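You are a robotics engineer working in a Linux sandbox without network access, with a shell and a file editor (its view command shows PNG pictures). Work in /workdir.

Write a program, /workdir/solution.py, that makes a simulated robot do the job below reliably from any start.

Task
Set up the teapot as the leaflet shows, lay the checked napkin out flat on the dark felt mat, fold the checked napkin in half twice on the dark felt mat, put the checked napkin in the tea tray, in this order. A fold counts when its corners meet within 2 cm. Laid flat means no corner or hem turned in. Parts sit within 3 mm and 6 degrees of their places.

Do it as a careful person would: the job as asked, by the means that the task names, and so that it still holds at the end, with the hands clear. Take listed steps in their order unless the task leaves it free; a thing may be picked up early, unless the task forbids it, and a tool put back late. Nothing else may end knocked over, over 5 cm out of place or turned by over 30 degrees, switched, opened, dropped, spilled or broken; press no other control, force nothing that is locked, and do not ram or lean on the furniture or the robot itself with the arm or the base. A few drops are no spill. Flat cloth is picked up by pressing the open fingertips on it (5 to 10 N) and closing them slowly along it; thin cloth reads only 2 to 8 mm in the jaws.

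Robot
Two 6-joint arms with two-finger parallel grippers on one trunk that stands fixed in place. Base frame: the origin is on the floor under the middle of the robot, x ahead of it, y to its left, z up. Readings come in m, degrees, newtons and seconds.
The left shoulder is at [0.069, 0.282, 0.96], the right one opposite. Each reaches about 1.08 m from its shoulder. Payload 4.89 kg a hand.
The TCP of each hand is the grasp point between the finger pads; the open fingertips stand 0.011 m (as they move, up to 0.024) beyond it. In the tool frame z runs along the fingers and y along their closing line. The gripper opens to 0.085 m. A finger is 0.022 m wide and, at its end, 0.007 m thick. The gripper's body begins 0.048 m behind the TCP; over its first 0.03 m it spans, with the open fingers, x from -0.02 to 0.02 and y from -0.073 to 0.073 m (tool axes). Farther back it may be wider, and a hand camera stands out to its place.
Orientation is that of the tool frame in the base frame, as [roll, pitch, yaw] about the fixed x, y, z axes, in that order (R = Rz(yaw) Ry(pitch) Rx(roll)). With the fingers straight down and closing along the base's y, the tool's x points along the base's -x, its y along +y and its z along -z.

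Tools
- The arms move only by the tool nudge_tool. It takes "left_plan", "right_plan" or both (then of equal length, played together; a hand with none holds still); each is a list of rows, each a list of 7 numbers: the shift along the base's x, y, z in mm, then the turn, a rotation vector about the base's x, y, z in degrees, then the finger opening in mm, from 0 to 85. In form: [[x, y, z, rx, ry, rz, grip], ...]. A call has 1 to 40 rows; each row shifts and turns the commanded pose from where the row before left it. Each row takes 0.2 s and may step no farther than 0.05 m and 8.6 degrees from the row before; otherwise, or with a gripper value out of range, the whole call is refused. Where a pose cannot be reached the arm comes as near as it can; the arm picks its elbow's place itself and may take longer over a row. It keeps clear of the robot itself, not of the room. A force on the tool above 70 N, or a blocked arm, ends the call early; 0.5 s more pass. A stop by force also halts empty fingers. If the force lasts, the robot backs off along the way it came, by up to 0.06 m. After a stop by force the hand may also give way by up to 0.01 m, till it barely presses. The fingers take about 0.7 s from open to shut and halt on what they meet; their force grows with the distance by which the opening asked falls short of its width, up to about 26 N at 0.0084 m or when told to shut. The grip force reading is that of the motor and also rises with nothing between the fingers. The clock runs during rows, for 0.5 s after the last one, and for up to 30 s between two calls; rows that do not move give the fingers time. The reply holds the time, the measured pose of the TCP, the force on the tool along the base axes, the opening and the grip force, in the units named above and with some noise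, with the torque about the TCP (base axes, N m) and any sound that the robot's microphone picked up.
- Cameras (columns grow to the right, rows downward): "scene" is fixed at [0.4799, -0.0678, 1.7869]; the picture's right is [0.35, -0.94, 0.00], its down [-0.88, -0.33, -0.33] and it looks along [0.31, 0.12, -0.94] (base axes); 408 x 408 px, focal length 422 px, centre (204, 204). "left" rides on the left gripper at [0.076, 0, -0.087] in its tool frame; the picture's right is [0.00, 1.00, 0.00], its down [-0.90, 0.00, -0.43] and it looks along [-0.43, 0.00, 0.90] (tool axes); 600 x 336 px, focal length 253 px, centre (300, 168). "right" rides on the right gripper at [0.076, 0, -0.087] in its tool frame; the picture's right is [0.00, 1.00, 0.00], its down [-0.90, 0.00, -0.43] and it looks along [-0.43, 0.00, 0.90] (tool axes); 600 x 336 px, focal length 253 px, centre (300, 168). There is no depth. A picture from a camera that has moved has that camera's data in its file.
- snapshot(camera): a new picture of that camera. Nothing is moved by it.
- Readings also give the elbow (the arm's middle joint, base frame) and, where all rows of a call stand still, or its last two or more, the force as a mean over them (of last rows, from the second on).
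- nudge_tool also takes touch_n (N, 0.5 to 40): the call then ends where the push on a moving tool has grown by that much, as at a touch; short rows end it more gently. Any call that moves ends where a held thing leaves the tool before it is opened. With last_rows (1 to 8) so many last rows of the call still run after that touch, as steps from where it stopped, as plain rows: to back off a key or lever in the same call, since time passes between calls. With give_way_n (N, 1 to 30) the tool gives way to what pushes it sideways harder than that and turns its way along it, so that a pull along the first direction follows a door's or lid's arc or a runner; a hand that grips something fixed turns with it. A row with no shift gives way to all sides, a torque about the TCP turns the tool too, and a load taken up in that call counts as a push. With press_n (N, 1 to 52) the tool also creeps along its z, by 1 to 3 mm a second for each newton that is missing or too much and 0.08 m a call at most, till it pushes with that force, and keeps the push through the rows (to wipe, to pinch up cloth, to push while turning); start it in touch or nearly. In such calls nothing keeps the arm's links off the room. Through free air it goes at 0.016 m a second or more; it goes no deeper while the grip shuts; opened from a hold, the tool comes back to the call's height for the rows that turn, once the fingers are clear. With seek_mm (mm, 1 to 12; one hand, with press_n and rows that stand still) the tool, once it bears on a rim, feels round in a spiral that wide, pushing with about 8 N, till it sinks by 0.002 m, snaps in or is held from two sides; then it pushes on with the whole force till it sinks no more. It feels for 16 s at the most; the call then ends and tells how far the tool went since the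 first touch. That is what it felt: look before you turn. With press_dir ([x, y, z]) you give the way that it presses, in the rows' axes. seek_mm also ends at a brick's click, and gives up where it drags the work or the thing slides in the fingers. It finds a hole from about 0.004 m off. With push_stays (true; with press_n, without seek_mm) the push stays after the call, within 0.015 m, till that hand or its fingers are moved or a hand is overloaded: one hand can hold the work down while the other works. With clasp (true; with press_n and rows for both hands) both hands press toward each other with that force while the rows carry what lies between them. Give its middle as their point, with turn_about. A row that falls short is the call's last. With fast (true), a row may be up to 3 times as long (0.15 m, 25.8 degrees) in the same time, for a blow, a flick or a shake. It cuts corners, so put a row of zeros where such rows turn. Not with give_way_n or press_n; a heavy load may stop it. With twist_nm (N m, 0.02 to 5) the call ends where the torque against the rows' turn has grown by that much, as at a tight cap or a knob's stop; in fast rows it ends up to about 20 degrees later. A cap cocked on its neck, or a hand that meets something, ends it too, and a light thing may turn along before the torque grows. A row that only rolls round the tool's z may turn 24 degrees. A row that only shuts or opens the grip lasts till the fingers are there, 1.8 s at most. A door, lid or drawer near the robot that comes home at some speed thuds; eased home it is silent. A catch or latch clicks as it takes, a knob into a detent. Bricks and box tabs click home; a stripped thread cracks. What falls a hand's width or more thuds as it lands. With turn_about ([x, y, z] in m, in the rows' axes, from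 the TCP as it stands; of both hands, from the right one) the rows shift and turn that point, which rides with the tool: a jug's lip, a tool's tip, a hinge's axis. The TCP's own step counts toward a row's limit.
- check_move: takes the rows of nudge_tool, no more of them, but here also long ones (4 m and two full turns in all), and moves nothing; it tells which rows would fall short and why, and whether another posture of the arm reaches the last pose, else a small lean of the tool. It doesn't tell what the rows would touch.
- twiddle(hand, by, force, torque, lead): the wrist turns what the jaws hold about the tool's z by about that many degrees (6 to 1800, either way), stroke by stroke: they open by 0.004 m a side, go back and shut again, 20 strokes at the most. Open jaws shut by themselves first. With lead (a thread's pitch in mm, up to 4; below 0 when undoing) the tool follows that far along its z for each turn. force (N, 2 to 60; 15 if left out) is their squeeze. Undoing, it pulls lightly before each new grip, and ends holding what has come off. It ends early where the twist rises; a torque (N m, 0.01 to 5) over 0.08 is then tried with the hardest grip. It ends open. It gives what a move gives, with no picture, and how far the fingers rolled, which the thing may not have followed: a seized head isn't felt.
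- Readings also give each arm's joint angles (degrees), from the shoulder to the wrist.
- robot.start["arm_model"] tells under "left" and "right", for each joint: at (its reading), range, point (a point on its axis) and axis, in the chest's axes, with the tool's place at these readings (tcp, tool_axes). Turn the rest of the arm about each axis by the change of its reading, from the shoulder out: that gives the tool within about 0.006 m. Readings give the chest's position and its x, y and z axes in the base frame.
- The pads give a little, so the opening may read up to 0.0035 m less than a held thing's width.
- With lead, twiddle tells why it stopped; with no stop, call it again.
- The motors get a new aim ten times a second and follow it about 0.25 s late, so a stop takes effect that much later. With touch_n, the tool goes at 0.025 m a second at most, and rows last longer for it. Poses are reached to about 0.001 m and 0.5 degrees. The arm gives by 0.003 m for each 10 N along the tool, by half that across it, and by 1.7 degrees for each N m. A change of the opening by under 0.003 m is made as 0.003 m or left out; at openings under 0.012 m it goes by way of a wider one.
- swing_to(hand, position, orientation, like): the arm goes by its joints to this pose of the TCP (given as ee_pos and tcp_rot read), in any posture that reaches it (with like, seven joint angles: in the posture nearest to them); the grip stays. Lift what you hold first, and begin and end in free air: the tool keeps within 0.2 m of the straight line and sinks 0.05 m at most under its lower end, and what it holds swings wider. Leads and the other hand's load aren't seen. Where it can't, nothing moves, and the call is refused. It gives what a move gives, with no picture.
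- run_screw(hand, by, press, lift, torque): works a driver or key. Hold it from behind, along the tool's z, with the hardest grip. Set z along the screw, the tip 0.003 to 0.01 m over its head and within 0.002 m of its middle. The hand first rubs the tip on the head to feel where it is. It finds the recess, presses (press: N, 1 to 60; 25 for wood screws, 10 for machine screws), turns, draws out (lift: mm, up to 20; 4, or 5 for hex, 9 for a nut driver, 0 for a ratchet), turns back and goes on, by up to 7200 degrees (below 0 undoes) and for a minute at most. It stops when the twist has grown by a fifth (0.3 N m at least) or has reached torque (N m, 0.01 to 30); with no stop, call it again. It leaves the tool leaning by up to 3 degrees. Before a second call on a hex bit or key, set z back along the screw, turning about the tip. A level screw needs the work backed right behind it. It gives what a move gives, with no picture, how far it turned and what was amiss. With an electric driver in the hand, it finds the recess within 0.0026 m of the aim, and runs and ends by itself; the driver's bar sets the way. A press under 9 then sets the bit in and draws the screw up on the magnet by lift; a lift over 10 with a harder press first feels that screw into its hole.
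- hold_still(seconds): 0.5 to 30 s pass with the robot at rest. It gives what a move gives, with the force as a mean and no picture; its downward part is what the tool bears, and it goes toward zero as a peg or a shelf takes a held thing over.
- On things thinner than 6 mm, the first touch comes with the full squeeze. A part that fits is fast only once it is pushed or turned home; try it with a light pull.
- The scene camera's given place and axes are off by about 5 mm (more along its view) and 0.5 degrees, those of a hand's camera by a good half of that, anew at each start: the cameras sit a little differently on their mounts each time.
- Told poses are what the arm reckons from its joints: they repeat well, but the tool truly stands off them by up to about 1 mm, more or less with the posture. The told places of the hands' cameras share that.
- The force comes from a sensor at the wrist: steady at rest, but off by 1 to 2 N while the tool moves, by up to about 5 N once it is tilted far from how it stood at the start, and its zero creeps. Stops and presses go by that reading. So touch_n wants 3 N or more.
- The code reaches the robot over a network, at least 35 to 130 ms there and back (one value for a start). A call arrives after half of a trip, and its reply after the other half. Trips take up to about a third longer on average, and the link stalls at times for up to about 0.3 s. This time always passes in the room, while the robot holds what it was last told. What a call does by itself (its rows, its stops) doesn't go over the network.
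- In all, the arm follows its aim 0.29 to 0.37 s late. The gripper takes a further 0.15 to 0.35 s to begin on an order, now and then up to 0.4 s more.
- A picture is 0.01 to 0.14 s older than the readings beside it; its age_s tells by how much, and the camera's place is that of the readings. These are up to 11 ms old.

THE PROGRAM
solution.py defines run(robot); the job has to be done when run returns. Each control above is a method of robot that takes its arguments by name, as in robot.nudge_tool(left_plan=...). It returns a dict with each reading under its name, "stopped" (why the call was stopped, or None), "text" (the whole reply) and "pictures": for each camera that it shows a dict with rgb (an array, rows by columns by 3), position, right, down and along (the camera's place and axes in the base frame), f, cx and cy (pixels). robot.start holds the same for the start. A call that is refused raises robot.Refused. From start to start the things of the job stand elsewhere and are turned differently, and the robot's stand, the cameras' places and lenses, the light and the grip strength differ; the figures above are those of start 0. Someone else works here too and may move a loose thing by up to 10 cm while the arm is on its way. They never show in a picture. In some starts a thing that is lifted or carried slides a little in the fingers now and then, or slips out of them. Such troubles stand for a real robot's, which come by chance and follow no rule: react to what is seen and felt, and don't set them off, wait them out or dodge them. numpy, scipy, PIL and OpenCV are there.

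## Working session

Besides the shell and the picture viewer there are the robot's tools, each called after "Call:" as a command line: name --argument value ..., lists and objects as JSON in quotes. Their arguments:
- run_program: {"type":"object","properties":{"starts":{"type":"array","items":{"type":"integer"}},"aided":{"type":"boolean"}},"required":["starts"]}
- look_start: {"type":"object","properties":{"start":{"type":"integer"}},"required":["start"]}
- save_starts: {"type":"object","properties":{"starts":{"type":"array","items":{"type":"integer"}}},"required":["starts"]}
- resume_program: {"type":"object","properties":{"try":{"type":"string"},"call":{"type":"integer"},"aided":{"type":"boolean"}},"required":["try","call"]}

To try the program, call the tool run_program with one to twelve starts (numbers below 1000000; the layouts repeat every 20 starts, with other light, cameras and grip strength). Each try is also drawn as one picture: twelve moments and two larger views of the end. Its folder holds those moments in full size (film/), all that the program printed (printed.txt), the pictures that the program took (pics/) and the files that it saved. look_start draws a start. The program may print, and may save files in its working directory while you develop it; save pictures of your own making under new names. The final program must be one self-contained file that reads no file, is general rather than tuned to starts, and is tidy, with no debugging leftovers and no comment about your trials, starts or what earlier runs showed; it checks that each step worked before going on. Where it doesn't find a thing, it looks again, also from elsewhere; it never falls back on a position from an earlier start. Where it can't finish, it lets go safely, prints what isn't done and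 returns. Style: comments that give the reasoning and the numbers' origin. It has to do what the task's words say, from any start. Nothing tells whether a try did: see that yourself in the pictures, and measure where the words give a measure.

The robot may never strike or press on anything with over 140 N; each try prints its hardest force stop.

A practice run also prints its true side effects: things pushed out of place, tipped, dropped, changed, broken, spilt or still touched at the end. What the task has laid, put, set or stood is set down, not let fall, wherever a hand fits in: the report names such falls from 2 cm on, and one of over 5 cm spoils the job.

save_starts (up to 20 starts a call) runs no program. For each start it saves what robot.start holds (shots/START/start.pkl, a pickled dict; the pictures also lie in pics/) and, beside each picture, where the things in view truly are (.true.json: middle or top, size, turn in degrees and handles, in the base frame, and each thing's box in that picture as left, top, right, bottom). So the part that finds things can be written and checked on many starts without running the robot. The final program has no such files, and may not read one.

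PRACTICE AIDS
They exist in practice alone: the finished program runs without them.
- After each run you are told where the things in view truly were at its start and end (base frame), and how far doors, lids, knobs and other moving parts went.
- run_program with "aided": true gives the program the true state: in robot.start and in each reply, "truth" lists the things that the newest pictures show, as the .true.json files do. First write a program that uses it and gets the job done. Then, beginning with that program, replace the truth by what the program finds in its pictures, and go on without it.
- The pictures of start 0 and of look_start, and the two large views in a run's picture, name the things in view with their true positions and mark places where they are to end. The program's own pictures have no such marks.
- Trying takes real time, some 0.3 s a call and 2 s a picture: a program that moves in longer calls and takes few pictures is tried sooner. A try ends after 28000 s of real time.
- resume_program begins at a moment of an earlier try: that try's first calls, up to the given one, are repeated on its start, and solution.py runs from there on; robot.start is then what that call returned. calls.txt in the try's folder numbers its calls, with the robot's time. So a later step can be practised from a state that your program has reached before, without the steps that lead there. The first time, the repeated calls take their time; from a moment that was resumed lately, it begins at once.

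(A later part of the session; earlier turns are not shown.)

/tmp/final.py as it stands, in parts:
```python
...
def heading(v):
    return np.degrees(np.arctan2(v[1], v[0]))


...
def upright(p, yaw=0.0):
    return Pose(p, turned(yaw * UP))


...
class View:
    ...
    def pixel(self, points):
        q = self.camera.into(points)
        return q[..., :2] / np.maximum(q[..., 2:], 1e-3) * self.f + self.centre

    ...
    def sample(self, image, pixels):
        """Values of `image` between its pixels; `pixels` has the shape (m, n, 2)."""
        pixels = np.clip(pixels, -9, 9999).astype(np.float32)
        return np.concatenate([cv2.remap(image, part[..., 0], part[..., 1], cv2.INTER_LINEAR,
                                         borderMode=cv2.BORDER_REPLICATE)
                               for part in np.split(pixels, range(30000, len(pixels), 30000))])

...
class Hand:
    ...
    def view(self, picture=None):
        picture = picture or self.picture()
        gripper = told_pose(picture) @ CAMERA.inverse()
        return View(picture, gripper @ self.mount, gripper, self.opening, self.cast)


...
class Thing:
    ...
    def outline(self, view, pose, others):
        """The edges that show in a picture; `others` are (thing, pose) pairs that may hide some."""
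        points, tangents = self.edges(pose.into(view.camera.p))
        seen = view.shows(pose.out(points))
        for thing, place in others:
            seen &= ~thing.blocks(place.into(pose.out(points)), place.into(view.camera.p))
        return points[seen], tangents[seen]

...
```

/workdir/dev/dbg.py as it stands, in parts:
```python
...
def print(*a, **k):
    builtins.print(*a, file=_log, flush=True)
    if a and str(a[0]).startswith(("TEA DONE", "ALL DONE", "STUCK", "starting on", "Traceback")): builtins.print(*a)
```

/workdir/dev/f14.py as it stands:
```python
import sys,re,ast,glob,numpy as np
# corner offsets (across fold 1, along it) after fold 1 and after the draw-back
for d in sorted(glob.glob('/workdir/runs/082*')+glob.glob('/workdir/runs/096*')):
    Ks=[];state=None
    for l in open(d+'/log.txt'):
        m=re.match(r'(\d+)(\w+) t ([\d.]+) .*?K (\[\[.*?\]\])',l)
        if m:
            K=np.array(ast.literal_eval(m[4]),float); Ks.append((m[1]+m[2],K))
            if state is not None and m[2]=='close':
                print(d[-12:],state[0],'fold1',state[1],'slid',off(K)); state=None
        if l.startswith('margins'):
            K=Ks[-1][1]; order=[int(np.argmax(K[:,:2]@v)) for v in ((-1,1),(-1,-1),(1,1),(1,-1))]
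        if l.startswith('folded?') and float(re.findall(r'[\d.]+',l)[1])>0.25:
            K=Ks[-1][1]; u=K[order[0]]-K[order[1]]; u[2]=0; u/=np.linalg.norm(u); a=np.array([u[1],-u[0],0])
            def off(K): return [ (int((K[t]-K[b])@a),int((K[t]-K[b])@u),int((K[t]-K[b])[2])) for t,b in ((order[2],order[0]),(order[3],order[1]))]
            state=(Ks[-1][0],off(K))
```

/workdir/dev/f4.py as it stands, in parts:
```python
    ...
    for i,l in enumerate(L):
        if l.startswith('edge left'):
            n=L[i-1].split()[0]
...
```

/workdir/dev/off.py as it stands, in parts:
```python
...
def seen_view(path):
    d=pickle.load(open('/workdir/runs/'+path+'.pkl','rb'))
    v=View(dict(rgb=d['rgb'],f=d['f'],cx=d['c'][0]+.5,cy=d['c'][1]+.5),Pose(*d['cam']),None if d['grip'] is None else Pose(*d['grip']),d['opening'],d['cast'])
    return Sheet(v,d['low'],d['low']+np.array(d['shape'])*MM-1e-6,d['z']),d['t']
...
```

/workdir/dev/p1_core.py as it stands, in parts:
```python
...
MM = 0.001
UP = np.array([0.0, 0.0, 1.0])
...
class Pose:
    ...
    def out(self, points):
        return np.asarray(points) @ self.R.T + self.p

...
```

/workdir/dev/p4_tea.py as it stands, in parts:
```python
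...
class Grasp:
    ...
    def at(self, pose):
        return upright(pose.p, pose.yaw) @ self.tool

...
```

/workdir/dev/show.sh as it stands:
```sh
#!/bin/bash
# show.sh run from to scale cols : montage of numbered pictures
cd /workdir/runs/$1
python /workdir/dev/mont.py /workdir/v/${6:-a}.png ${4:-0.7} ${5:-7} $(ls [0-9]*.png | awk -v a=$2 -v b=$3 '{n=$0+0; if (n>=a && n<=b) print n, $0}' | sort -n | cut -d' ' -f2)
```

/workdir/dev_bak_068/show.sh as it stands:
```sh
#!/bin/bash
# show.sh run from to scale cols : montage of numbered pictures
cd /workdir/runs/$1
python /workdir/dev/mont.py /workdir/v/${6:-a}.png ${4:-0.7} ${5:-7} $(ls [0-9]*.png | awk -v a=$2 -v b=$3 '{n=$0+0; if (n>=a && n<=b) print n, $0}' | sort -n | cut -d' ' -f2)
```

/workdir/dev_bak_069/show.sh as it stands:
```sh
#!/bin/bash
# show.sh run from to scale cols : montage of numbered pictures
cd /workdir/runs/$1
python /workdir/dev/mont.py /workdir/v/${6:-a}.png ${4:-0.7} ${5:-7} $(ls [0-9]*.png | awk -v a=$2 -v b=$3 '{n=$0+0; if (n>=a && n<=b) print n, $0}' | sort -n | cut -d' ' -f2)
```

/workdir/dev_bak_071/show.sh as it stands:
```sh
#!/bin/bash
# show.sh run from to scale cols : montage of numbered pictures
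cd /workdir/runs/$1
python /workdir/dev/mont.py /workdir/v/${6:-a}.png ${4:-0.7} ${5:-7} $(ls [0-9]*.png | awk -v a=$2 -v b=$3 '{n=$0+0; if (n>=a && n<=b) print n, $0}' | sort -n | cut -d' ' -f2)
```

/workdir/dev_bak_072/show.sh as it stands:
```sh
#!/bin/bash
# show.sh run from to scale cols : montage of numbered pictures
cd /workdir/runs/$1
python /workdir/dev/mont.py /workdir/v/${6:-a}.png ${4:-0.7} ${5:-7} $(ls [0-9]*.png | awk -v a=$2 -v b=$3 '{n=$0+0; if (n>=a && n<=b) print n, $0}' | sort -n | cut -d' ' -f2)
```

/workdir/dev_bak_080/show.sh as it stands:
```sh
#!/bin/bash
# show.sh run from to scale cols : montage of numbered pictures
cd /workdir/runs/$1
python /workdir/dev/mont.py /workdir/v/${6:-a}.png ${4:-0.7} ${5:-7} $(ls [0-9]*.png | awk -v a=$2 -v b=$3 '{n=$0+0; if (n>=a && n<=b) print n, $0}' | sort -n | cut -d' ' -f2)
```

```bash
cd /workdir/dev && python f14.py; echo; python f13.py; echo; python f15.py
```

```text
082_start100 16look fold1 [(0, -7, 0), (-1, -5, 5)] slid [(-1, -8, 0), (-6, -2, 9)]
082_start101 15look fold1 [(0, -5, 0), (0, -4, 4)] slid [(0, -7, 1), (0, 0, 5)]
082_start102 15look fold1 [(0, -5, 0), (-2, -4, 5)] slid [(0, -5, 1), (-2, -3, 5)]
082_start103 15look fold1 [(-1, -3, 1), (0, -4, 5)] slid [(-2, -6, 5), (-1, -1, 6)]
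082_start104 18look fold1 [(-5, -5, 9), (0, -4, 4)] slid [(-5, -6, 8), (-1, -1, 5)]
082_start105 18look fold1 [(0, -2, 1), (0, 0, 2)] slid [(-1, -4, 1), (-1, 2, 3)]
082_start105 23look fold1 [(-2, 0, 2), (-3, -5, 2)] slid [(-2, 0, 2), (-3, -5, 2)]
082_start105 42look fold1 [(-1, -1, 1), (-3, 4, 14)] slid [(-1, -2, 1), (-8, 5, 15)]
082_start106 16look fold1 [(0, -2, 3), (0, -2, 3)] slid [(-2, -5, 4), (-1, 0, 6)]
082_start106 41look fold1 [(1, -3, 5), (-1, -3, 3)] slid [(0, -6, 5), (-3, 1, 4)]
082_start107 15look fold1 [(-5, -7, 17), (0, 0, 1)] slid [(-9, -7, 15), (-2, 1, 4)]
082_start108 15look fold1 [(-2, -7, 13), (0, -5, 5)] slid [(-1, -9, 12), (-5, -1, 7)]
082_start109 18look fold1 [(0, -8, 3), (-1, -1, 2)] slid [(0, -9, 3), (-4, 0, 5)]
082_start111 16look fold1 [(0, -4, 2), (-1, -9, 7)] slid [(0, -8, 3), (-2, -6, 7)]
096_start112 16look fold1 [(-19, -29, 15), (-4, -4, 0)] slid [(-23, -29, 15), (-4, 0, 1)]
096_start112 47look fold1 [(-1, 1, 3), (-10, 22, 15)] slid [(-3, -2, 2), (-13, 22, 15)]
096_start114 15look fold1 [(0, -3, 1), (0, -1, 3)] slid [(-1, -6, 1), (-1, 2, 5)]
096_start115 31look fold1 [(1, -5, 2), (-2, -1, 9)] slid [(0, -7, 2), (-3, 0, 10)]
096_start116 27look fold1 [(0, -1, 1), (-2, -1, 2)] slid [(0, -2, 1), (-3, 0, 2)]
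096_start117 15look fold1 [(0, -4, 1), (19, -22, 4)] slid [(-1, -7, 3), (17, -19, 8)]
096_start118 22look fold1 [(0, -7, 7), (0, -6, 6)] slid [(-2, -8, 7), (-3, -2, 9)]
096_start119 15look fold1 [(-2, -9, 12), (0, -5, 5)] slid [(-6, -11, 12), (0, -2, 5)]
096_start119 43look fold1 [(-3, -8, 9), (0, -2, 4)] slid [(-3, -8, 9), (0, -1, 4)]
096_start122 15look fold1 [(-1, -9, 1), (-1, -6, 5)] slid [(-1, -9, 1), (-1, -3, 5)]
096_start122 44look fold1 [(-4, -10, 1), (-1, -6, 6)] slid [(-5, -10, 1), (-4, -6, 7)]
096_start124 17look fold1 [(-2, -5, 8), (-1, -3, 8)] slid [(-3, -7, 7), (-2, 0, 9)]
096_start126 33look fold1 [(0, -2, 5), (0, 0, 1)] slid [(0, -5, 5), (-2, 3, 1)]
096_start129 16look fold1 [(-2, -3, 1), (0, -4, 0)] slid [(-2, -6, 0), (-2, -2, 0)]

082_start100 07look tips [1 3] reach [177, 176] z [0 0] hang [[-37, 12, -169], [-9, 0, -136]] sh 6.3 2.1 | b [0,1,0,0] idx [0, 1, 3, 2] z [ 0  2  0 22]
082_start101 07look tips [3 1] reach [190, 181] z [4 0] hang [[19, 43, -173], [-28, 52, -168]] sh 2.1 | b [1,1,0,0] idx [0, 1, 3, 2] z [10  1  0 12]
082_start102 07look tips [3 1] reach [185, 174] z [0 0] hang [[14, 15, -162], [6, 20, -167]] sh 2.1 | b [0,0,0,0] idx [0, 1, 3, 2] z [ 0  2  0 20]
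082_start103 07look tips [3 1] reach [189, 186] z [0 0] hang [[-5, 8, -191], [-21, 11, -188]] sh 2.0 | b [1,2,0,0] idx [0, 1, 3, 2] z [ 2  2  0 12]
082_start104 07look tips [3 1] reach [168, 163] z [ 8 -1] hang [[26, 9, -153], [-5, 67, -106]] sh 2.0 | b [0,1,0,0] idx [0, 1, 3, 2] z [ 0  7  8 24]
082_start105 07look tips [3 1] reach [177, 151] z [0 4] hang [[-1, 7, -165], [23, 31, -136]] sh 0.6 1.9 | b [2,0,0,0] idx [2, 3, 1, 0] z [ 0 12 13  4]
082_start105 32look tips [0 2] reach [178, 164] z [0 3] hang [[16, 0, -180], [24, -19, -173]] sh 1.9 | b [0,0,0,0] idx [1, 2, 0, 3] z [ 1  0  0 21]
082_start106 07look tips [3 1] reach [178, 170] z [0 0] hang [[-11, 2, -184], [-27, 12, -173]] sh 2.0 | b [0,0,0,0] idx [0, 1, 3, 2] z [ 2  3 29 16]
082_start106 32look tips [3 1] reach [164, 135] z [0 0] hang [[-25, 0, -173], [-25, 4, -147]] sh 2.0 | b [0,0,0,0] idx [0, 1, 3, 2] z [8 0 0 2]
082_start107 07look tips [1 3] reach [165, 151] z [ 0 25] hang [[-9, 4, -167], [30, 5, -164]] sh 2.0 | b [0,2,5,0] idx [0, 1, 3, 2] z [ 0  0 24  8]
082_start108 07look tips [1 3] reach [182, 157] z [ 0 25] hang [[-6, 21, -165], [40, 21, -151]] sh 2.0 | b [1,2,0,0] idx [0, 1, 3, 2] z [ 0  1 20 11]
082_start109 08look tips [1 3] reach [191, 190] z [0 0] hang [[4, 1, -192], [3, 12, -191]] sh 0.0 0.0 2.1 | b [0,2,0,0] idx [2, 3, 1, 0] z [ 4  0  0 27]
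082_start109 36look tips [3 1] reach [177, 141] z [0 0] hang [[-15, 16, -181], [0, -39, -150]] sh 1.5 2.1 | b [5,0,0,0] idx [0, 1, 3, 2] z [ 0  0 17 17]
082_start110 07look tips [1 3] reach [182, 130] z [0 0] hang [[-30, 11, -179], [-12, -9, -135]] sh 2.4 | b [1,3,3,0] idx [0, 1, 3, 2] z [ 0  4  0 13]
082_start111 07look tips [3 1] reach [182, 157] z [12 -1] hang [[-16, 7, -188], [-35, 15, -182]] sh 2.0 | b [1,13,0,0] idx [0, 1, 3, 2] z [ 3 11 11 16]
096_start112 07look tips [1 3] reach [185, 150] z [ 0 21] hang [[-30, 20, -171], [6, 9, -154]] sh 5.9 2.4 | b [2,3,0,0] idx [0, 1, 3, 2] z [ 0  4 20  5]
096_start112 39look tips [2 0] reach [165, 159] z [5 2] hang [[32, -15, -149], [22, 0, -137]] sh 2.4 | b [2,0,0,0] idx [1, 2, 0, 3] z [ 5  0 23 20]
096_start113 07look tips [3 1] reach [185, 92] z [0 0] hang [[-10, 28, -185], [-11, -6, -150]] sh 2.0 | b [2,24,0,0] idx [0, 1, 3, 2] z [ 1 22  0 22]
096_start113 24look tips [3 1] reach [153, 147] z [6 0] hang [[19, -29, -154], [-2, -4, -158]] sh 2.0 | b [1,21,0,0] idx [0, 1, 3, 2] z [ 0 14  0 11]
096_start114 07look tips [3 1] reach [186, 185] z [1 0] hang [[8, 0, -181], [-4, 1, -181]] sh 2.0 | b [0,1,0,0] idx [0, 1, 3, 2] z [ 2  2 25 19]
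096_start115 07look tips [3 1] reach [166, 160] z [4 0] hang [[4, 25, -155], [-23, 17, -172]] sh 2.4 | b [2,13,0,6] idx [0, 1, 3, 2] z [ 0 11 16  1]
096_start115 22look tips [3 1] reach [175, 134] z [9 0] hang [[-7, 14, -183], [-20, -4, -151]] sh 2.0 | b [6,13,0,0] idx [0, 1, 3, 2] z [ 3 13  4 17]
096_start116 18look tips [1 3] reach [186, 152] z [0 0] hang [[14, 12, -180], [0, 4, -163]] sh 2.0 | b [0,8,0,0] idx [2, 3, 1, 0] z [ 0 15 12  5]
096_start117 07look tips [3 1] reach [187, 160] z [ 1 -1] hang [[13, 10, -190], [-3, 13, -189]] sh 2.5 | b [0,10,0,0] idx [0, 1, 3, 2] z [ 4 11  7 16]
096_start118 08look tips [3 1] reach [168, 129] z [18 -1] hang [[11, 9, -181], [-16, 35, -168]] sh 3.2 2.0 | b [2,8,0,0] idx [0, 1, 3, 2] z [ 8 11  1 10]
096_start118 56look tips [1 3] reach [173, 158] z [14  0] hang [[31, -9, -169], [-13, -13, -166]] sh 2.0 | b [1,7,32,1] idx [3, 3, 1, 0] z [15 15 16 24]
096_start119 07look tips [1 3] reach [186, 172] z [ 0 12] hang [[-25, 21, -179], [10, 18, -168]] sh 2.0 | b [2,0,0,0] idx [0, 1, 3, 2] z [ 2  6 16 13]
096_start119 34look tips [1 3] reach [150, 128] z [-1 17] hang [[-24, -20, -140], [13, -5, -130]] sh 2.4 | b [4,4,0,0] idx [0, 1, 3, 2] z [ 0 13 13 10]
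096_start122 07look tips [3 1] reach [171, 164] z [1 0] hang [[-5, 18, -176], [-19, 19, -177]] sh 2.0 | b [2,3,0,0] idx [0, 1, 3, 2] z [ 2  2  0 14]
096_start122 34look tips [1 3] reach [190, 168] z [0 1] hang [[17, 6, -180], [18, -21, -157]] sh 4.4 2.0 | b [0,0,0,0] idx [2, 3, 1, 0] z [4 0 8 1]
096_start124 07look tips [3 1] reach [188, 167] z [10  0] hang [[-3, 15, -173], [-18, 17, -174]] sh 1.9 | b [0,11,0,0] idx [0, 1, 3, 2] z [ 0 11 19 18]
096_start126 07look tips [3 1] reach [184, 175] z [0 0] hang [[-2, 9, -186], [-22, 20, -176]] sh 5.2 5.6 2.0 | b [0,2,0,0] idx [0, 1, 3, 2] z [ 3  2 27 13]
096_start126 24look tips [1 3] reach [187, 156] z [3 0] hang [[33, -2, -173], [-3, -23, -148]] sh 2.0 | b [0,3,0,0] idx [2, 3, 1, 0] z [2 2 2 8]
096_start129 07look tips [1 3] reach [192, 191] z [3 1] hang [[16, 4, -172], [7, 2, -177]] sh 2.1 | b [2,2,0,0] idx [2, 3, 1, 0] z [0 0 0 0]

5_start40  er0 el-0 sr1.5+l1.2 Q143x148 [(-5,-12),(0,1),(0,-1),(0,-16)] sh2,15=18 sr3.6 sh5,3=14 DONE
5_start40  er1 el0 sr2.0+l2.0 Q143x148 [(-9,-22),(-2,0),(2,0),(-7,-18)] sh6,16=27 er falls short
5_start43  er2 el1 sr2.0+l3.3 Q138x159 [(-8,1),(0,1),(0,-1),(-6,-9)] rs do not meet
5_start43  er3 el-1 sr0.0+l3.3 Q142x260 [(-98,75),(-95,79),(95,-79),(96,-82)] rs do not meet
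5_start43  er3 el-3 sr2.0+l3.3 Q144x145 [(-9,0),(1,4),(-1,-4),(-7,-1)] sh7,6=12 sr4.3 sh6,5=9 DONE
5_start46  er1 el-1 sr0.0+l3.6 Q143x272 [(-95,74),(-97,79),(97,-79),(102,-83)] rs do not meet
5_start46  er2 el0 sr1.5+l4.7 Q147x147 [(-6,-1),(0,2),(0,-2),(-6,-3)] sh8,7=9 sr1.5 sh8,7=13 sr2.1 sh16,10=21 er falls short
5_start46  er1 el3 sr1.5+l3.6 Q143x151 [(-9,8),(0,5),(0,-5),(-2,-6)] sh2,12=18 sr2.1 sh10,7=16 DONE
5_start47  er4 el-4 sr2.4+l0.0 Q148x277 [(-105,80),(-105,85),(105,-85),(107,-89)] rs do not meet
5_start47  er1 el-4 sr0.0+l0.0 Q141x278 [(-102,78),(-107,85),(107,-85),(107,-88)] er2 el-5 sr2.4+l0.0 rs do not meet
5_start47  er2 el-3 sr0.0+l0.0 Q144x281 [(-102,84),(-107,84),(107,-84),(108,-90)] er6 el-3 sr2.4+l0.0 rs do not meet
5_start48  er1 el3 sr1.6+l2.4 Q141x156 [(-11,1),(0,4),(0,-4),(-9,3)] sh8,2=15 sr2.8 sh5,4=12 DONE
5_start48  er2 el0 sr1.6+l2.0 Q142x147 [(-9,2),(0,4),(0,-4),(-8,-9)] sh5,9=23 sr2.4 sh2,8=22 DONE
5_start48  er3 el0 sr1.6+l3.6 Q147x148 [(-10,5),(-2,3),(2,-3),(-4,-11)] sh8,15=20 er falls short
5_start50  er2 el-1 sr1.6+l2.3 Q139x155 [(-9,2),(-1,5),(1,-5),(-6,-13)] sh7,18=20 er falls short
5_start50  er3 el-2 sr2.3+l2.3 Q142x147 [(-7,2),(0,0),(0,0),(-8,-5)] sh8,3=11 sr0.0 sh8,3=11 sr2.7 sh25,11=32 er falls short
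5_start51  er2 el2 sr1.6+l4.1 Q146x150 [(-8,7),(0,9),(0,-9),(-5,0)] sh5,9=18 sr2.4 sh17,7=29 er falls short
5_start51  er2 el1 sr1.9+l2.4 Q139x152 [(-10,2),(0,0),(0,0),(-8,0)] sh9,1=17 sr3.5 sh10,2=17 DONE
5_start51  er2 el2 sr1.9+l2.7 Q184x190 [(-2,100),(-26,3),(26,-3),(-4,115)] rs do not meet
5_start51  STUCK TimeUp()
5_start53  er-1 el1 sr1.7+l2.9 Q144x144 [(-8,-2),(-2,3),(2,-3),(-3,-3)] sh4,6=11 sr3.1 sh4,5=8 DONE
5_start53  er1 el1 sr1.7+l0.0 Q142x272 [(-91,73),(-100,83),(100,-83),(101,-88)] rs do not meet
5_start54  er3 el-0 sr1.6+l5.1 Q144x147 [(-6,4),(-1,5),(1,-5),(-5,0)] sh3,7=12 sr2.7 sh13,7=22 er falls short
5_start54  er2 el1 sr2.3+l2.7 Q142x144 [(-4,-1),(-1,2),(1,-2),(-6,0)] sh5,3=11 sr2.7 rs do not meet
5_start55  er1 el1 sr1.5+l2.8 Q141x150 [(-9,8),(0,9),(0,-9),(-7,-3)] sh4,10=20 sr1.5 sh23,-2=36 er falls short
5_start55  er1 el1 sr1.9+l2.5 Q144x147 [(-10,0),(1,5),(-1,-5),(-6,-5)] sh7,7=19 sr3.1 sh4,10=17 DONE
5_start64  er2 el2 sr1.7+l3.6 Q143x158 [(-6,5),(0,12),(0,-12),(-2,-5)] rs do not meet
5_start64  er1 el0 sr2.8+l0.0 Q143x276 [(-117,78),(-108,77),(108,-77),(102,-76)] er3 el-0 sr2.5+l2.8 sh7,3=12 sr0.0 sh5,4=16 sr0.0 sh3,8=19 sr1.7 sh15,7=23 er falls short
_start100  er-0 el0 sr1.8+l2.4 Q143x143 [(-8,-3),(1,1),(-1,-1),(-5,-3)] sh5,3=12 sh1,2=13 sr3.8 sh5,2=11 sh4,2=10 DONE
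_start101  er-0 el-1 sr2.4+l3.2 Q141x143 [(-6,0),(-1,2),(1,-2),(-4,1)] sh3,1=7 sh0,2=11 sr3.8 sh2,-0=7 sh2,1=7 DONE
_start102  er1 el-2 sr1.5+l2.1 Q188x190 [(8,100),(-23,-29),(23,29),(1,107)] rs do not meet
_start103  er1 el1 sr1.7+l2.8 Q143x151 [(-8,0),(0,6),(0,-6),(-5,-7)] sh4,15=16 sh2,12=15 sr3.9 sh5,9=13 sh4,8=11 DONE
_start104  er-2 el2 sr1.7+l2.3 Q149x153 [(-18,8),(1,8),(-1,-8),(-5,-4)] sh4,14=24 sh1,10=25 sr1.7 sh4,11=26 sh4,9=30 sr2.0 sh14,3=26 sh13,5=26 sh2,3=25 sr1.7 sh6,3=26 sh0,3=27 sr1.7 sh4,3=28 sh0,3=29 sr2.0 sh12,2=24 rners together
_start105  er2 el-3 sr0.0+l2.9 Q146x261 [(-96,79),(-94,81),(94,-81),(96,-87)] rs do not meet
_start105  er2 el-1 sr1.6+l2.6 Q142x145 [(-7,2),(0,1),(0,-1),(-8,-7)] sh6,3=22 STUCK TimeUp()
_start106  er3 el1 sr1.6+l2.4 napkin slipped
_start106  er0 el1 STUCK TimeUp()
_start107  er2 el1 sr2.7+l4.4 Q141x144 [(-6,-5),(0,0),(0,0),(-5,0)] sh3,2=8 sh-1,2=9 sr5.3 sh2,2=8 sh2,1=7 DONE
_start108  er2 el-0 sr2.0+l3.2 Q146x146 [(-10,-2),(0,4),(0,-4),(-9,-1)] sh9,5=13 sh2,4=15 sr3.6 sh4,5=9 sh3,6=10 DONE
_start109  er1 el2 sr2.1+l2.1 Q143x149 [(-18,0),(0,-1),(0,1),(-5,-19)] sh6,19=23 rners together
_start111  er-0 el3 sr2.3+l3.1 Q142x143 [(-9,1),(2,0),(-2,0),(-4,2)] sh4,1=11 sh2,2=15 sr4.3 sh5,2=12 sh4,0=11 DONE
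_start112  er-0 el3 sr3.5+l0.0 el7 sl2.4 Q152x171 [(-80,6),(0,3),(0,-3),(-33,33)] rs do not meet
_start112  er-1 el4 sr7.7+l2.8 STUCK TimeUp()
_start114  er0 el5 sr1.6+l2.9 er3 sr2.0 Q146x146 [(-10,1),(0,3),(0,-3),(-7,0)] sh5,5=12 sh1,4=15 sr4.0 sh3,4=7 sh3,3=6 DONE
_start115  er1 el1 sr6.8+l2.8 Q145x152 [(-5,-12),(0,-3),(0,3),(-10,7)] sh5,2=22 sh3,1=22 sr2.8 sh5,-0=21 sh1,0=17 DONE
_start116  er2 el-0 sr1.5+l2.8 er5 sr4.3 Q141x149 [(-8,0),(0,0),(0,0),(-7,3)] sh10,1=10 sh4,2=13 sr3.2 sh5,3=8 sh2,0=8 DONE
_start117  er-1 el3 sr2.0+l2.5 Q147x148 [(-1,9),(9,7),(-9,-7),(-1,19)] sh6,2=27 sh-0,-0=31 sr3.1 sh1,1=30 sh1,0=28 DONE
_start118  er2 el-0 sr2.7+l0.0 el3 sl3.5 Q148x149 [(-25,10),(0,1),(0,-1),(-1,-3)] sh2,12=28 sr2.0 sh12,8=23 sh12,7=23 sh1,5=25 sr2.0 sh15,4=25 sh15,4=25 sh1,2=25 sr2.0 sh17,4=30 sh17,5=30 sh13,3=38 sh1,-0=39 sr1.5 sh3,2=38 sh0,-0=38 sr0.8 rners together
_start119  er2 el-0 sr2.4+l2.7 Q143x161 [(-6,-13),(-2,-10),(2,10),(-3,15)] rs do not meet
_start119  er-0 el0 sr1.6+l2.0 er1 el1 sr2.0+l2.0 el3 sl2.0 Q169x182 [(5,81),(-20,0),(20,0),(0,96)] rs do not meet
_start122  er2 el0 sr2.0+l0.0 el7 sl2.0 el8 sl2.0 Q180x199 [(-51,93),(1,47),(-1,-47),(-39,90)] rs do not meet
_start122  er-2 el7 sr1.6+l2.0 er0 el3 sr3.6+l2.4 Q141x150 [(-11,1),(1,4),(-1,-4),(-11,2)] sh12,4=16 sh3,3=14 sr2.8 sh4,3=10 sh3,2=12 DONE
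_start124  er-1 el3 sr2.7+l3.5 Q141x145 [(-5,0),(-1,2),(1,-2),(-3,1)] sh3,2=10 sh1,2=12 sr4.9 sh2,3=10 sh2,1=10 DONE
_start126  er1 el4 sr1.6+l2.9 er2 sr2.9 Q148x150 [(-11,3),(0,6),(0,-6),(-7,-1)] sh9,10=17 sh7,8=22 sh2,9=29 sr3.2 sh5,7=11 sh2,6=10 DONE
_start129  er1 el-1 sr4.8+l2.8 Q142x149 [(-7,-6),(0,2),(0,-2),(-8,0)] sh10,3=10 sh1,4=14 sr3.9 sh9,-1=8 sh2,4=8 sr3.2 sh3,4=8 sh3,4=7 DONE
```

```bash
cd /workdir/runs/096_start117 && sed -n '/^11look/,/^17close/p' log.txt | cut -c1-220; cd /workdir/dev; ./show.sh 096_start117 12 17 1 3
```

```text
11look t 516.5 open 0.81 top 0.775 K [[743, 142, 748], [724, -121, 755], [963, -158, 760], [978, 91, 751]] near 242.0 all 372.0
flat? 0.783 0.022 True [94, 0, 52, 0] [0, 10, 0, 0] 0
flat? 0.783 0.022 True [94, 0, 52, 0] [0, 10, 0, 0] 0
smooth -1 -4.0 0.036 [ 0.8022 -0.0131  0.7457] [array([-0.0663, -0.0037, -0.    ]), array([-0.0609, -0.0222,  0.    ])]
12look t 536.8 open 0.98 top 0.756 K [[677, 131, 749], [664, -133, 756], [926, -171, 749], [947, 99, 751]] near 271.0 all 391.0
flat? 0.955 0.01 True [96, 0, 91, 93] [0, 10, 0, 0] 0
13look t 569.3 open 0.98 top 0.754 K [[677, 131, 749], [654, -139, 754], [926, -171, 747], [948, 100, 746]] near 272.0 all 391.0
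flat? 0.956 0.008 True [95, 96, 92, 94] [0, 2, 0, 0] 0
margins [15.1989 15.4867]
shut [('left', 2.0, 30.8), ('right', 2.0, 30.8)]
14drape t 600.8 open 0.17 K [[780, 168, 759], [975, -3, 761], [1009, 10, 763], [788, 174, 765]] tips [[794, 162, 878], [979, 13, 878]] w [2.0, 2.0]
15look t 618.6 open 0.53 top 0.749 K [[749, 132, 744], [935, -44, 744], [965, -45, 748], [752, 129, 745]] near 30.0 all 279.0
folded? [0.14   0.2804] 0.49 50.798 [ 0.8148 -0.0103  0.7457]
16close t 633.4 open 0.52 top 0.752 K [[750, 130, 744], [935, -44, 743], [961, -45, 751], [754, 124, 747]] near 27.0 all 274.0
edge right [-1.463  -1.0596 -0.8056]
17close t 640.5 open 0.52 top 0.752 K [[750, 130, 744], [935, -44, 743], [961, -45, 751], [754, 124, 747]] near 27.0 all 274.0
```

View /workdir/v/a.png

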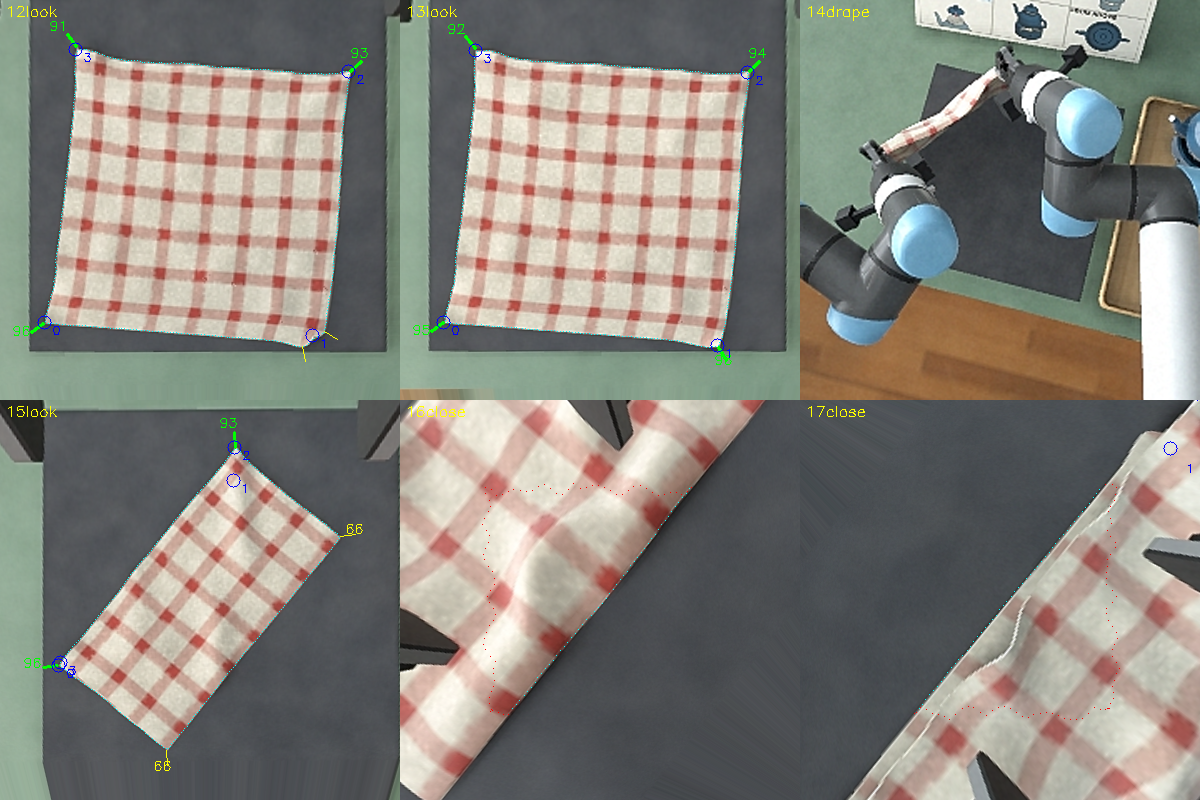

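```bash
cd /workdir/dev && cat mk.sh; ls lib* ; cat f12.py 2>/dev/null | head -40; grep -n "class View" -A45 p1_core.py; grep -n "def tips_at" -A16 p1_core.py;  grep -n "def tool(" -A10 p1_core.py; grep -n "def tip_reach" -A6 p1_core.py
```

```text
#!/bin/bash
# mk.sh extra.py ... : solution.py = parts + extras
cd /workdir/dev
cat p[0-9]_*.py "$@" > ../solution.py
python -m py_compile ../solution.py && wc -l ../solution.py
lib.py
from off import *
import lib,glob,re; lib.note=lambda *a:None
rows=[]
for d in sorted(glob.glob('/workdir/runs/0[78][1-5]_*')):
    try: L=open(d+'/log.txt').read().split('\n')
    except: continue
    for i,l in enumerate(L[:-1]):
        m=re.match(r'(\d+look) t',l)
        if m and L[i+1].startswith('flat?') and float(L[i+1].split()[1])>0.945:
            sh,t=seen_view(d.split('/')[-1]+'/'+m[1]); K=np.array(t['own_corners']) if isinstance(t,dict) else np.array(t)
            for k,c in enumerate(sh.square()):
                old=sh.hems_meet(np.linalg.norm(sh.outline-c.p,axis=1).argmin(),35,90)[0]
                ob=max(((old-sh.outline)@unit(old-sh.middle)).min(),0)
                tip=sh.tip(c); j=np.linalg.norm(K[:,:2]-tip[:2],axis=1).argmin()
                rows.append((d[-12:]+m[1],k,ob/MM,sh.bluntness(c)/MM,(tip-K[j])[:2]@unit(tip-sh.middle)[:2]/MM,K[j,2]*1000-744))
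import pickle; pickle.dump(rows,open('/tmp/bl.pkl','wb'))
a=np.array([r[2:] for r in rows]); print(len(a))
ok=a[:,2]<7; print('flat ones: old',np.percentile(a[ok,0],[50,95,100]),'new',np.percentile(a[ok,1],[50,95,100]))
for r in rows:
    if r[4]>=7 or r[3]>6: print(r[0],r[1],np.round(r[2:],1))
182:class View:
183-    """A picture with the pose of its camera and, for a hand's camera, of the gripper in it."""
184-
185-    def __init__(self, picture, camera, gripper=None, opening=OPEN, cast=(0.0, 0.0)):
186-        self.rgb, self.cast = np.asarray(picture["rgb"]), cast
187-        self.smooth = cv2.GaussianBlur(self.rgb.astype(np.float32), (0, 0), 0.7)
188-        self.camera, self.gripper, self.opening = camera, gripper, opening
189-        self.f = picture["f"]
190-        self.centre = np.array([picture["cx"], picture["cy"]]) - 0.5
191-        self.size = np.array(self.rgb.shape[1::-1])
192-        self.cache = {}
193-
194-    def pixel(self, points):
195-        q = self.camera.into(points)
196-        return q[..., :2] / np.maximum(q[..., 2:], 1e-3) * self.f + self.centre
197-
198-    def ray(self, pixels):
199-        flat = (np.asarray(pixels, float) - self.centre) / self.f
200-        return unit(np.concatenate([flat, np.ones_like(flat[..., :1])], -1) @ self.camera.R.T)
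201-
202-    def on_level(self, pixels, z):
203-        ray = self.ray(pixels)
204-        return self.camera.p + ray * (z - self.camera.p[2]) / np.minimum(ray[..., 2:], -1e-3)
205-
206-    def sample(self, image, pixels):
207-        """Values of `image` between its pixels; `pixels` has the shape (m, n, 2)."""
208-        pixels = np.clip(pixels, -9, 9999).astype(np.float32)
209-        return np.concatenate([cv2.remap(image, part[..., 0], part[..., 1], cv2.INTER_LINEAR,
210-                                         borderMode=cv2.BORDER_REPLICATE)
211-                               for part in np.split(pixels, range(30000, len(pixels), 30000))])
212-
213-    def tint(self):
214-        """Per pixel log(red / green) and log(blue / green), less the camera's colour cast."""
215-        log = np.log(self.smooth + 4)
216-        return log[..., 0] - log[..., 1] - self.cast[0], log[..., 2] - log[..., 1] - self.cast[1]
217-
218-    def hidden(self):
219-        """The pixels that the hand's own fingers cover, and the picture's border."""
220-        if "hidden" not in self.cache:
221-            mask = np.pad(np.zeros(self.size[::-1] - 2, np.uint8), 1, constant_values=1)
222-            if self.gripper is not None:
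223-                for box in gripper_boxes(self.opening)[:-2]:
224-                    corners = self.pixel(self.gripper.out(list(itertools.product(*box.T))))
225-                    cv2.fillConvexPoly(mask, cv2.convexHull(corners.round().astype(np.int32)), 1)
226-            self.cache["hidden"] = mask > 0
227-        return self.cache["hidden"]
141:def tips_at(point, opening, yaw=0.0, lean=0.0, side=0.0):
142-    """Tool pose that has the middle between the fingertips at `point`."""
143-    pose = tool(point, yaw, lean, side)
144-    return pose.moved(-tip_reach(opening) * pose.R[:, 2])
145-
146-
147-# The gripper as boxes in the tool frame: (half x, inner y, outer y, from, to), in mm, with y
148-# counted from the pad's face and the last two from the fingertip back. Measured in the hand
149-# camera's pictures: pad, its backing, inner link, outer link.
150-FINGER_BOXES = np.array([(11, 0, 7, 0, 38), (8, 0, 13, 8, 40), (20, -4, 16, 36, 70), (18, 0, 33, 42, 75)]) * MM
151-BODY_BOXES = np.array([((-20, -40, -80), (20, 40, -48)),        # knuckles, as stated
152-                       ((-42, -45, -200), (42, 45, -78)),       # housing and wrist
153-                       ((55, -24, -125), (105, 24, -72))]) * MM  # camera, with a margin
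154-
155-
156-def gripper_boxes(opening):
157-    half, tip = opening * MM / 2, tip_reach(opening)
107:def tool(p, yaw=0.0, lean=0.0, side=0.0):
108-    """Tool pose whose camera faces `yaw` and whose fingertips swing `lean` degrees that way.
109-
110-    Leaning keeps the pads upright; `side` swings the fingertips to the left of `yaw`.
111-    """
112-    return Pose(p, turned(yaw * UP) @ turned([0, -lean, 0]) @ turned([side, 0, 0]) @ FINGERS_DOWN)
113-
114-
115-def yaw_and_swing(pose):
116-    """Splits a tool's orientation into a roll about the vertical and a swing away from it."""
117-    x, y, z, w = Rotation.from_matrix(pose.R @ FINGERS_DOWN).as_quat()
134:def tip_reach(opening):
135-    """How far the fingertips stand beyond the TCP: they ride on 57 mm parallel links,
136-    which gives the stated 11 mm when open and 24 mm when nearly shut."""
137-    sideways = 37.6 - (OPEN - opening) / 2
138-    return min(np.sqrt(57.15 ** 2 - sideways ** 2) - 32.5, 24.0) * MM
139-
140-
```

```bash
cd /workdir/dev && cat off.py; head -c 600 lib.py; cat > f16.py <<'EOF'
from off import *
import lib,glob,re,ast; lib.note=lambda *a:None
tiles=[]
for d in sorted(glob.glob('/workdir/runs/082_*')+glob.glob('/workdir/runs/096_*')):
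    L=open(d+'/log.txt').read().split('\n'); mg=None; first=False
    for i,l in enumerate(L[:-2]):
        if l.startswith('margins'): mg=[float(x) for x in re.findall(r'[\d.]+',l)]; first=True
        m=re.match(r'(\d+close) t',l)
        if m and L[i+1].startswith('edge left'):
            sh,t=seen_view(d.split('/')[-1]+'/'+m[1])
            w=re.findall(r"'left', ([\d.]+)",L[i+2]); 
            point=at(sh.low+0.06,sh.z)
            line=sh.outline[(~sh.cut)&(np.linalg.norm((sh.outline-point)[:,:2],axis=1)<0.045)]
            c=line.mean(0); u=np.linalg.svd((line-c))[2][0]; n=np.cross(UP,u); n*=np.sign(n@(sh.middle-c))
            fr=upright(point+((c-point)@n)*n,heading(n))
            xs=np.arange(-8,52,0.25)*MM; ys=np.arange(-45,45,0.25)*MM
            X,Y=np.meshgrid(xs,ys,indexing='ij')
            im=sh.view.sample(sh.view.rgb,sh.view.pixel(fr.out(np.dstack([X,Y,0*X]))))[:,:,::-1].copy()
            for y in (-24,24):
                for yy in (y,y+7*np.sign(y)): cv2.line(im,(int((yy+45)*4),int((1.5+8)*4)),(int((yy+45)*4),int((23+8)*4)),(255,0,0),1)
                cv2.line(im,(int((y+45)*4),int((1.5+8)*4)),(int((y+7*np.sign(y)+45)*4),int((1.5+8)*4)),(255,0,0),1)
            cv2.putText(im,f"{d[-12:-9]} {d[-3:]} {m[1][:2]} w={w[0] if w else '?'} {'' if first else 'retry'} mg{mg[1]:.0f}",(2,16),0,0.55,(0,255,255),1); first=False
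            tiles.append(im)
print(len(tiles))
for n,part in enumerate((tiles[:16],tiles[16:36])):
    part=part+[0*part[0]]*(-len(part)%4)
    cv2.imwrite(f'/workdir/v/{"ab"[n]}.png',np.vstack([np.hstack(part[i:i+4]) for i in range(0,len(part),4)]))
EOF
python f16.py
```

```text
from cv import *
exec(open('/workdir/dev/dbg.py').read())
def seen_view(path):
    d=pickle.load(open('/workdir/runs/'+path+'.pkl','rb'))
    v=View(dict(rgb=d['rgb'],f=d['f'],cx=d['c'][0]+.5,cy=d['c'][1]+.5),Pose(*d['cam']),None if d['grip'] is None else Pose(*d['grip']),d['opening'],d['cast'])
    return Sheet(v,d['low'],d['low']+np.array(d['shape'])*MM-1e-6,d['z']),d['t']
class Fake:
    """kinematic stand-in: records poses"""
    def __init__(s,start): s.start=start; s.r={k:v for k,v in start.items() if k!='pictures'}; s.r['stopped']=None; s.log=[]
    def hold_still(s,**k): return s.r
    def nudge_tool(s,**k):
        n=len(k.get('left_plan',k.get('right_plan')))
        for i in range(n):
            for h in ('left','right'):
                if h+'_plan' in k:
                    row=k[h+'_plan'][i]
                    assert np.linalg.norm(row[:3])<=50.01 and np.linalg.norm(row[3:6])<=8.61,row
                    s.r[h+'_ee_pos']=np.array(s.r[h+'_ee_pos'])+np.array(row[:3])*MM
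                    R=turned(row[3:6])@Rotation.from_euler('xyz',s.r[h+'_tcp_rot'],degrees=True).as_matrix()
                    s.r[h+'_tcp_rot']=Rotation.from_matrix(R).as_euler('xyz',degrees=True)
                    s.r[h+'_grip_width']=max(row[6],2)*MM
            s.log.append([h.pose for h in s.rig.hands]+[[h.opening for h in s.rig.hands]])
        return s.r
def fake(c=-0.03):
    st=S('009_start1'); f=Fake(st['start']); table=load_state(f,'/workdir/runs/009_start1/state.pkl'); f.rig=table.rig
    for t in table.place: table.place[t]=table.place[t].moved((0,c+0.03,0))
    return f,table
def put(f,hand,pose,grip=0):
    f.r[hand.name+'_ee_pos']=pose.p-hand.bias; f.r[hand.name+'_tcp_rot']=Rotation.from_matrix(pose.R).as_euler('xyz',degrees=True); f.r[hand.name+'_grip_width']=max(grip,2)*MM; hand.grip=grip
def report(f,table,label):
    L,R=table.rig.hands; posts=table.posts()
    sl=np.array([[L.slack(a),R.slack(b)] for a,b,_ in f.log])
    cl=np.array([[table.clearance(p.out(gripper_points(o)),posts) for p,o in zip((a,b),w)] for a,b,w in f.log])
    hh=[np.linalg.norm(a.out(gripper_points(w[0]))[:,None]-b.out(gripper_points(w[1])),axis=2).min() for a,b,w in f.log]
    lo=np.array([[p.out(gripper_points(o)[-81:])[:,2].min()-0.743 for p,o in zip((a,b),w)] for a,b,w in f.log])
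    print(label,'slack',sl.min(0),sl.argmin(0),'/',len(sl),'clear',cl.min(0),cl.argmin(0),'hands',round(min(hh),3),'body z',lo.min(0)); f.log.clear()
def snap(*a): pass
def seen(*a): pass
import os
_d=os.path.dirname(os.path.abspath(__file__))
import glob
for _f in sorted(glob.glob(_d+'/p[0-9]_*.py')): exec(compile(open(_f).read(),_f,'exec'))
from tl import *
def mount_of(run,cam):
    fs=sorted(glob.glob(f'/workdir/runs/{run}/pics/*_{cam}.png'))[:3]
    return camera_on_tool([ld(f) for f in fs])[0]
def hview(p,mount,opening=85,cast=(0,0)):
    g=told_pose(p)@CAMERA.inverse()
    return View(p,g@mount,g,opening,cast)
def draw(view,items,sc=3,crop=None,rot=True):
    im=cv2.resize(view.rgb[:,:,::-1],None,fx=sc,fy=sc,interpolation=cv2.INTER_CUBIC)
    allp=[]
    for th,pose in i34
```

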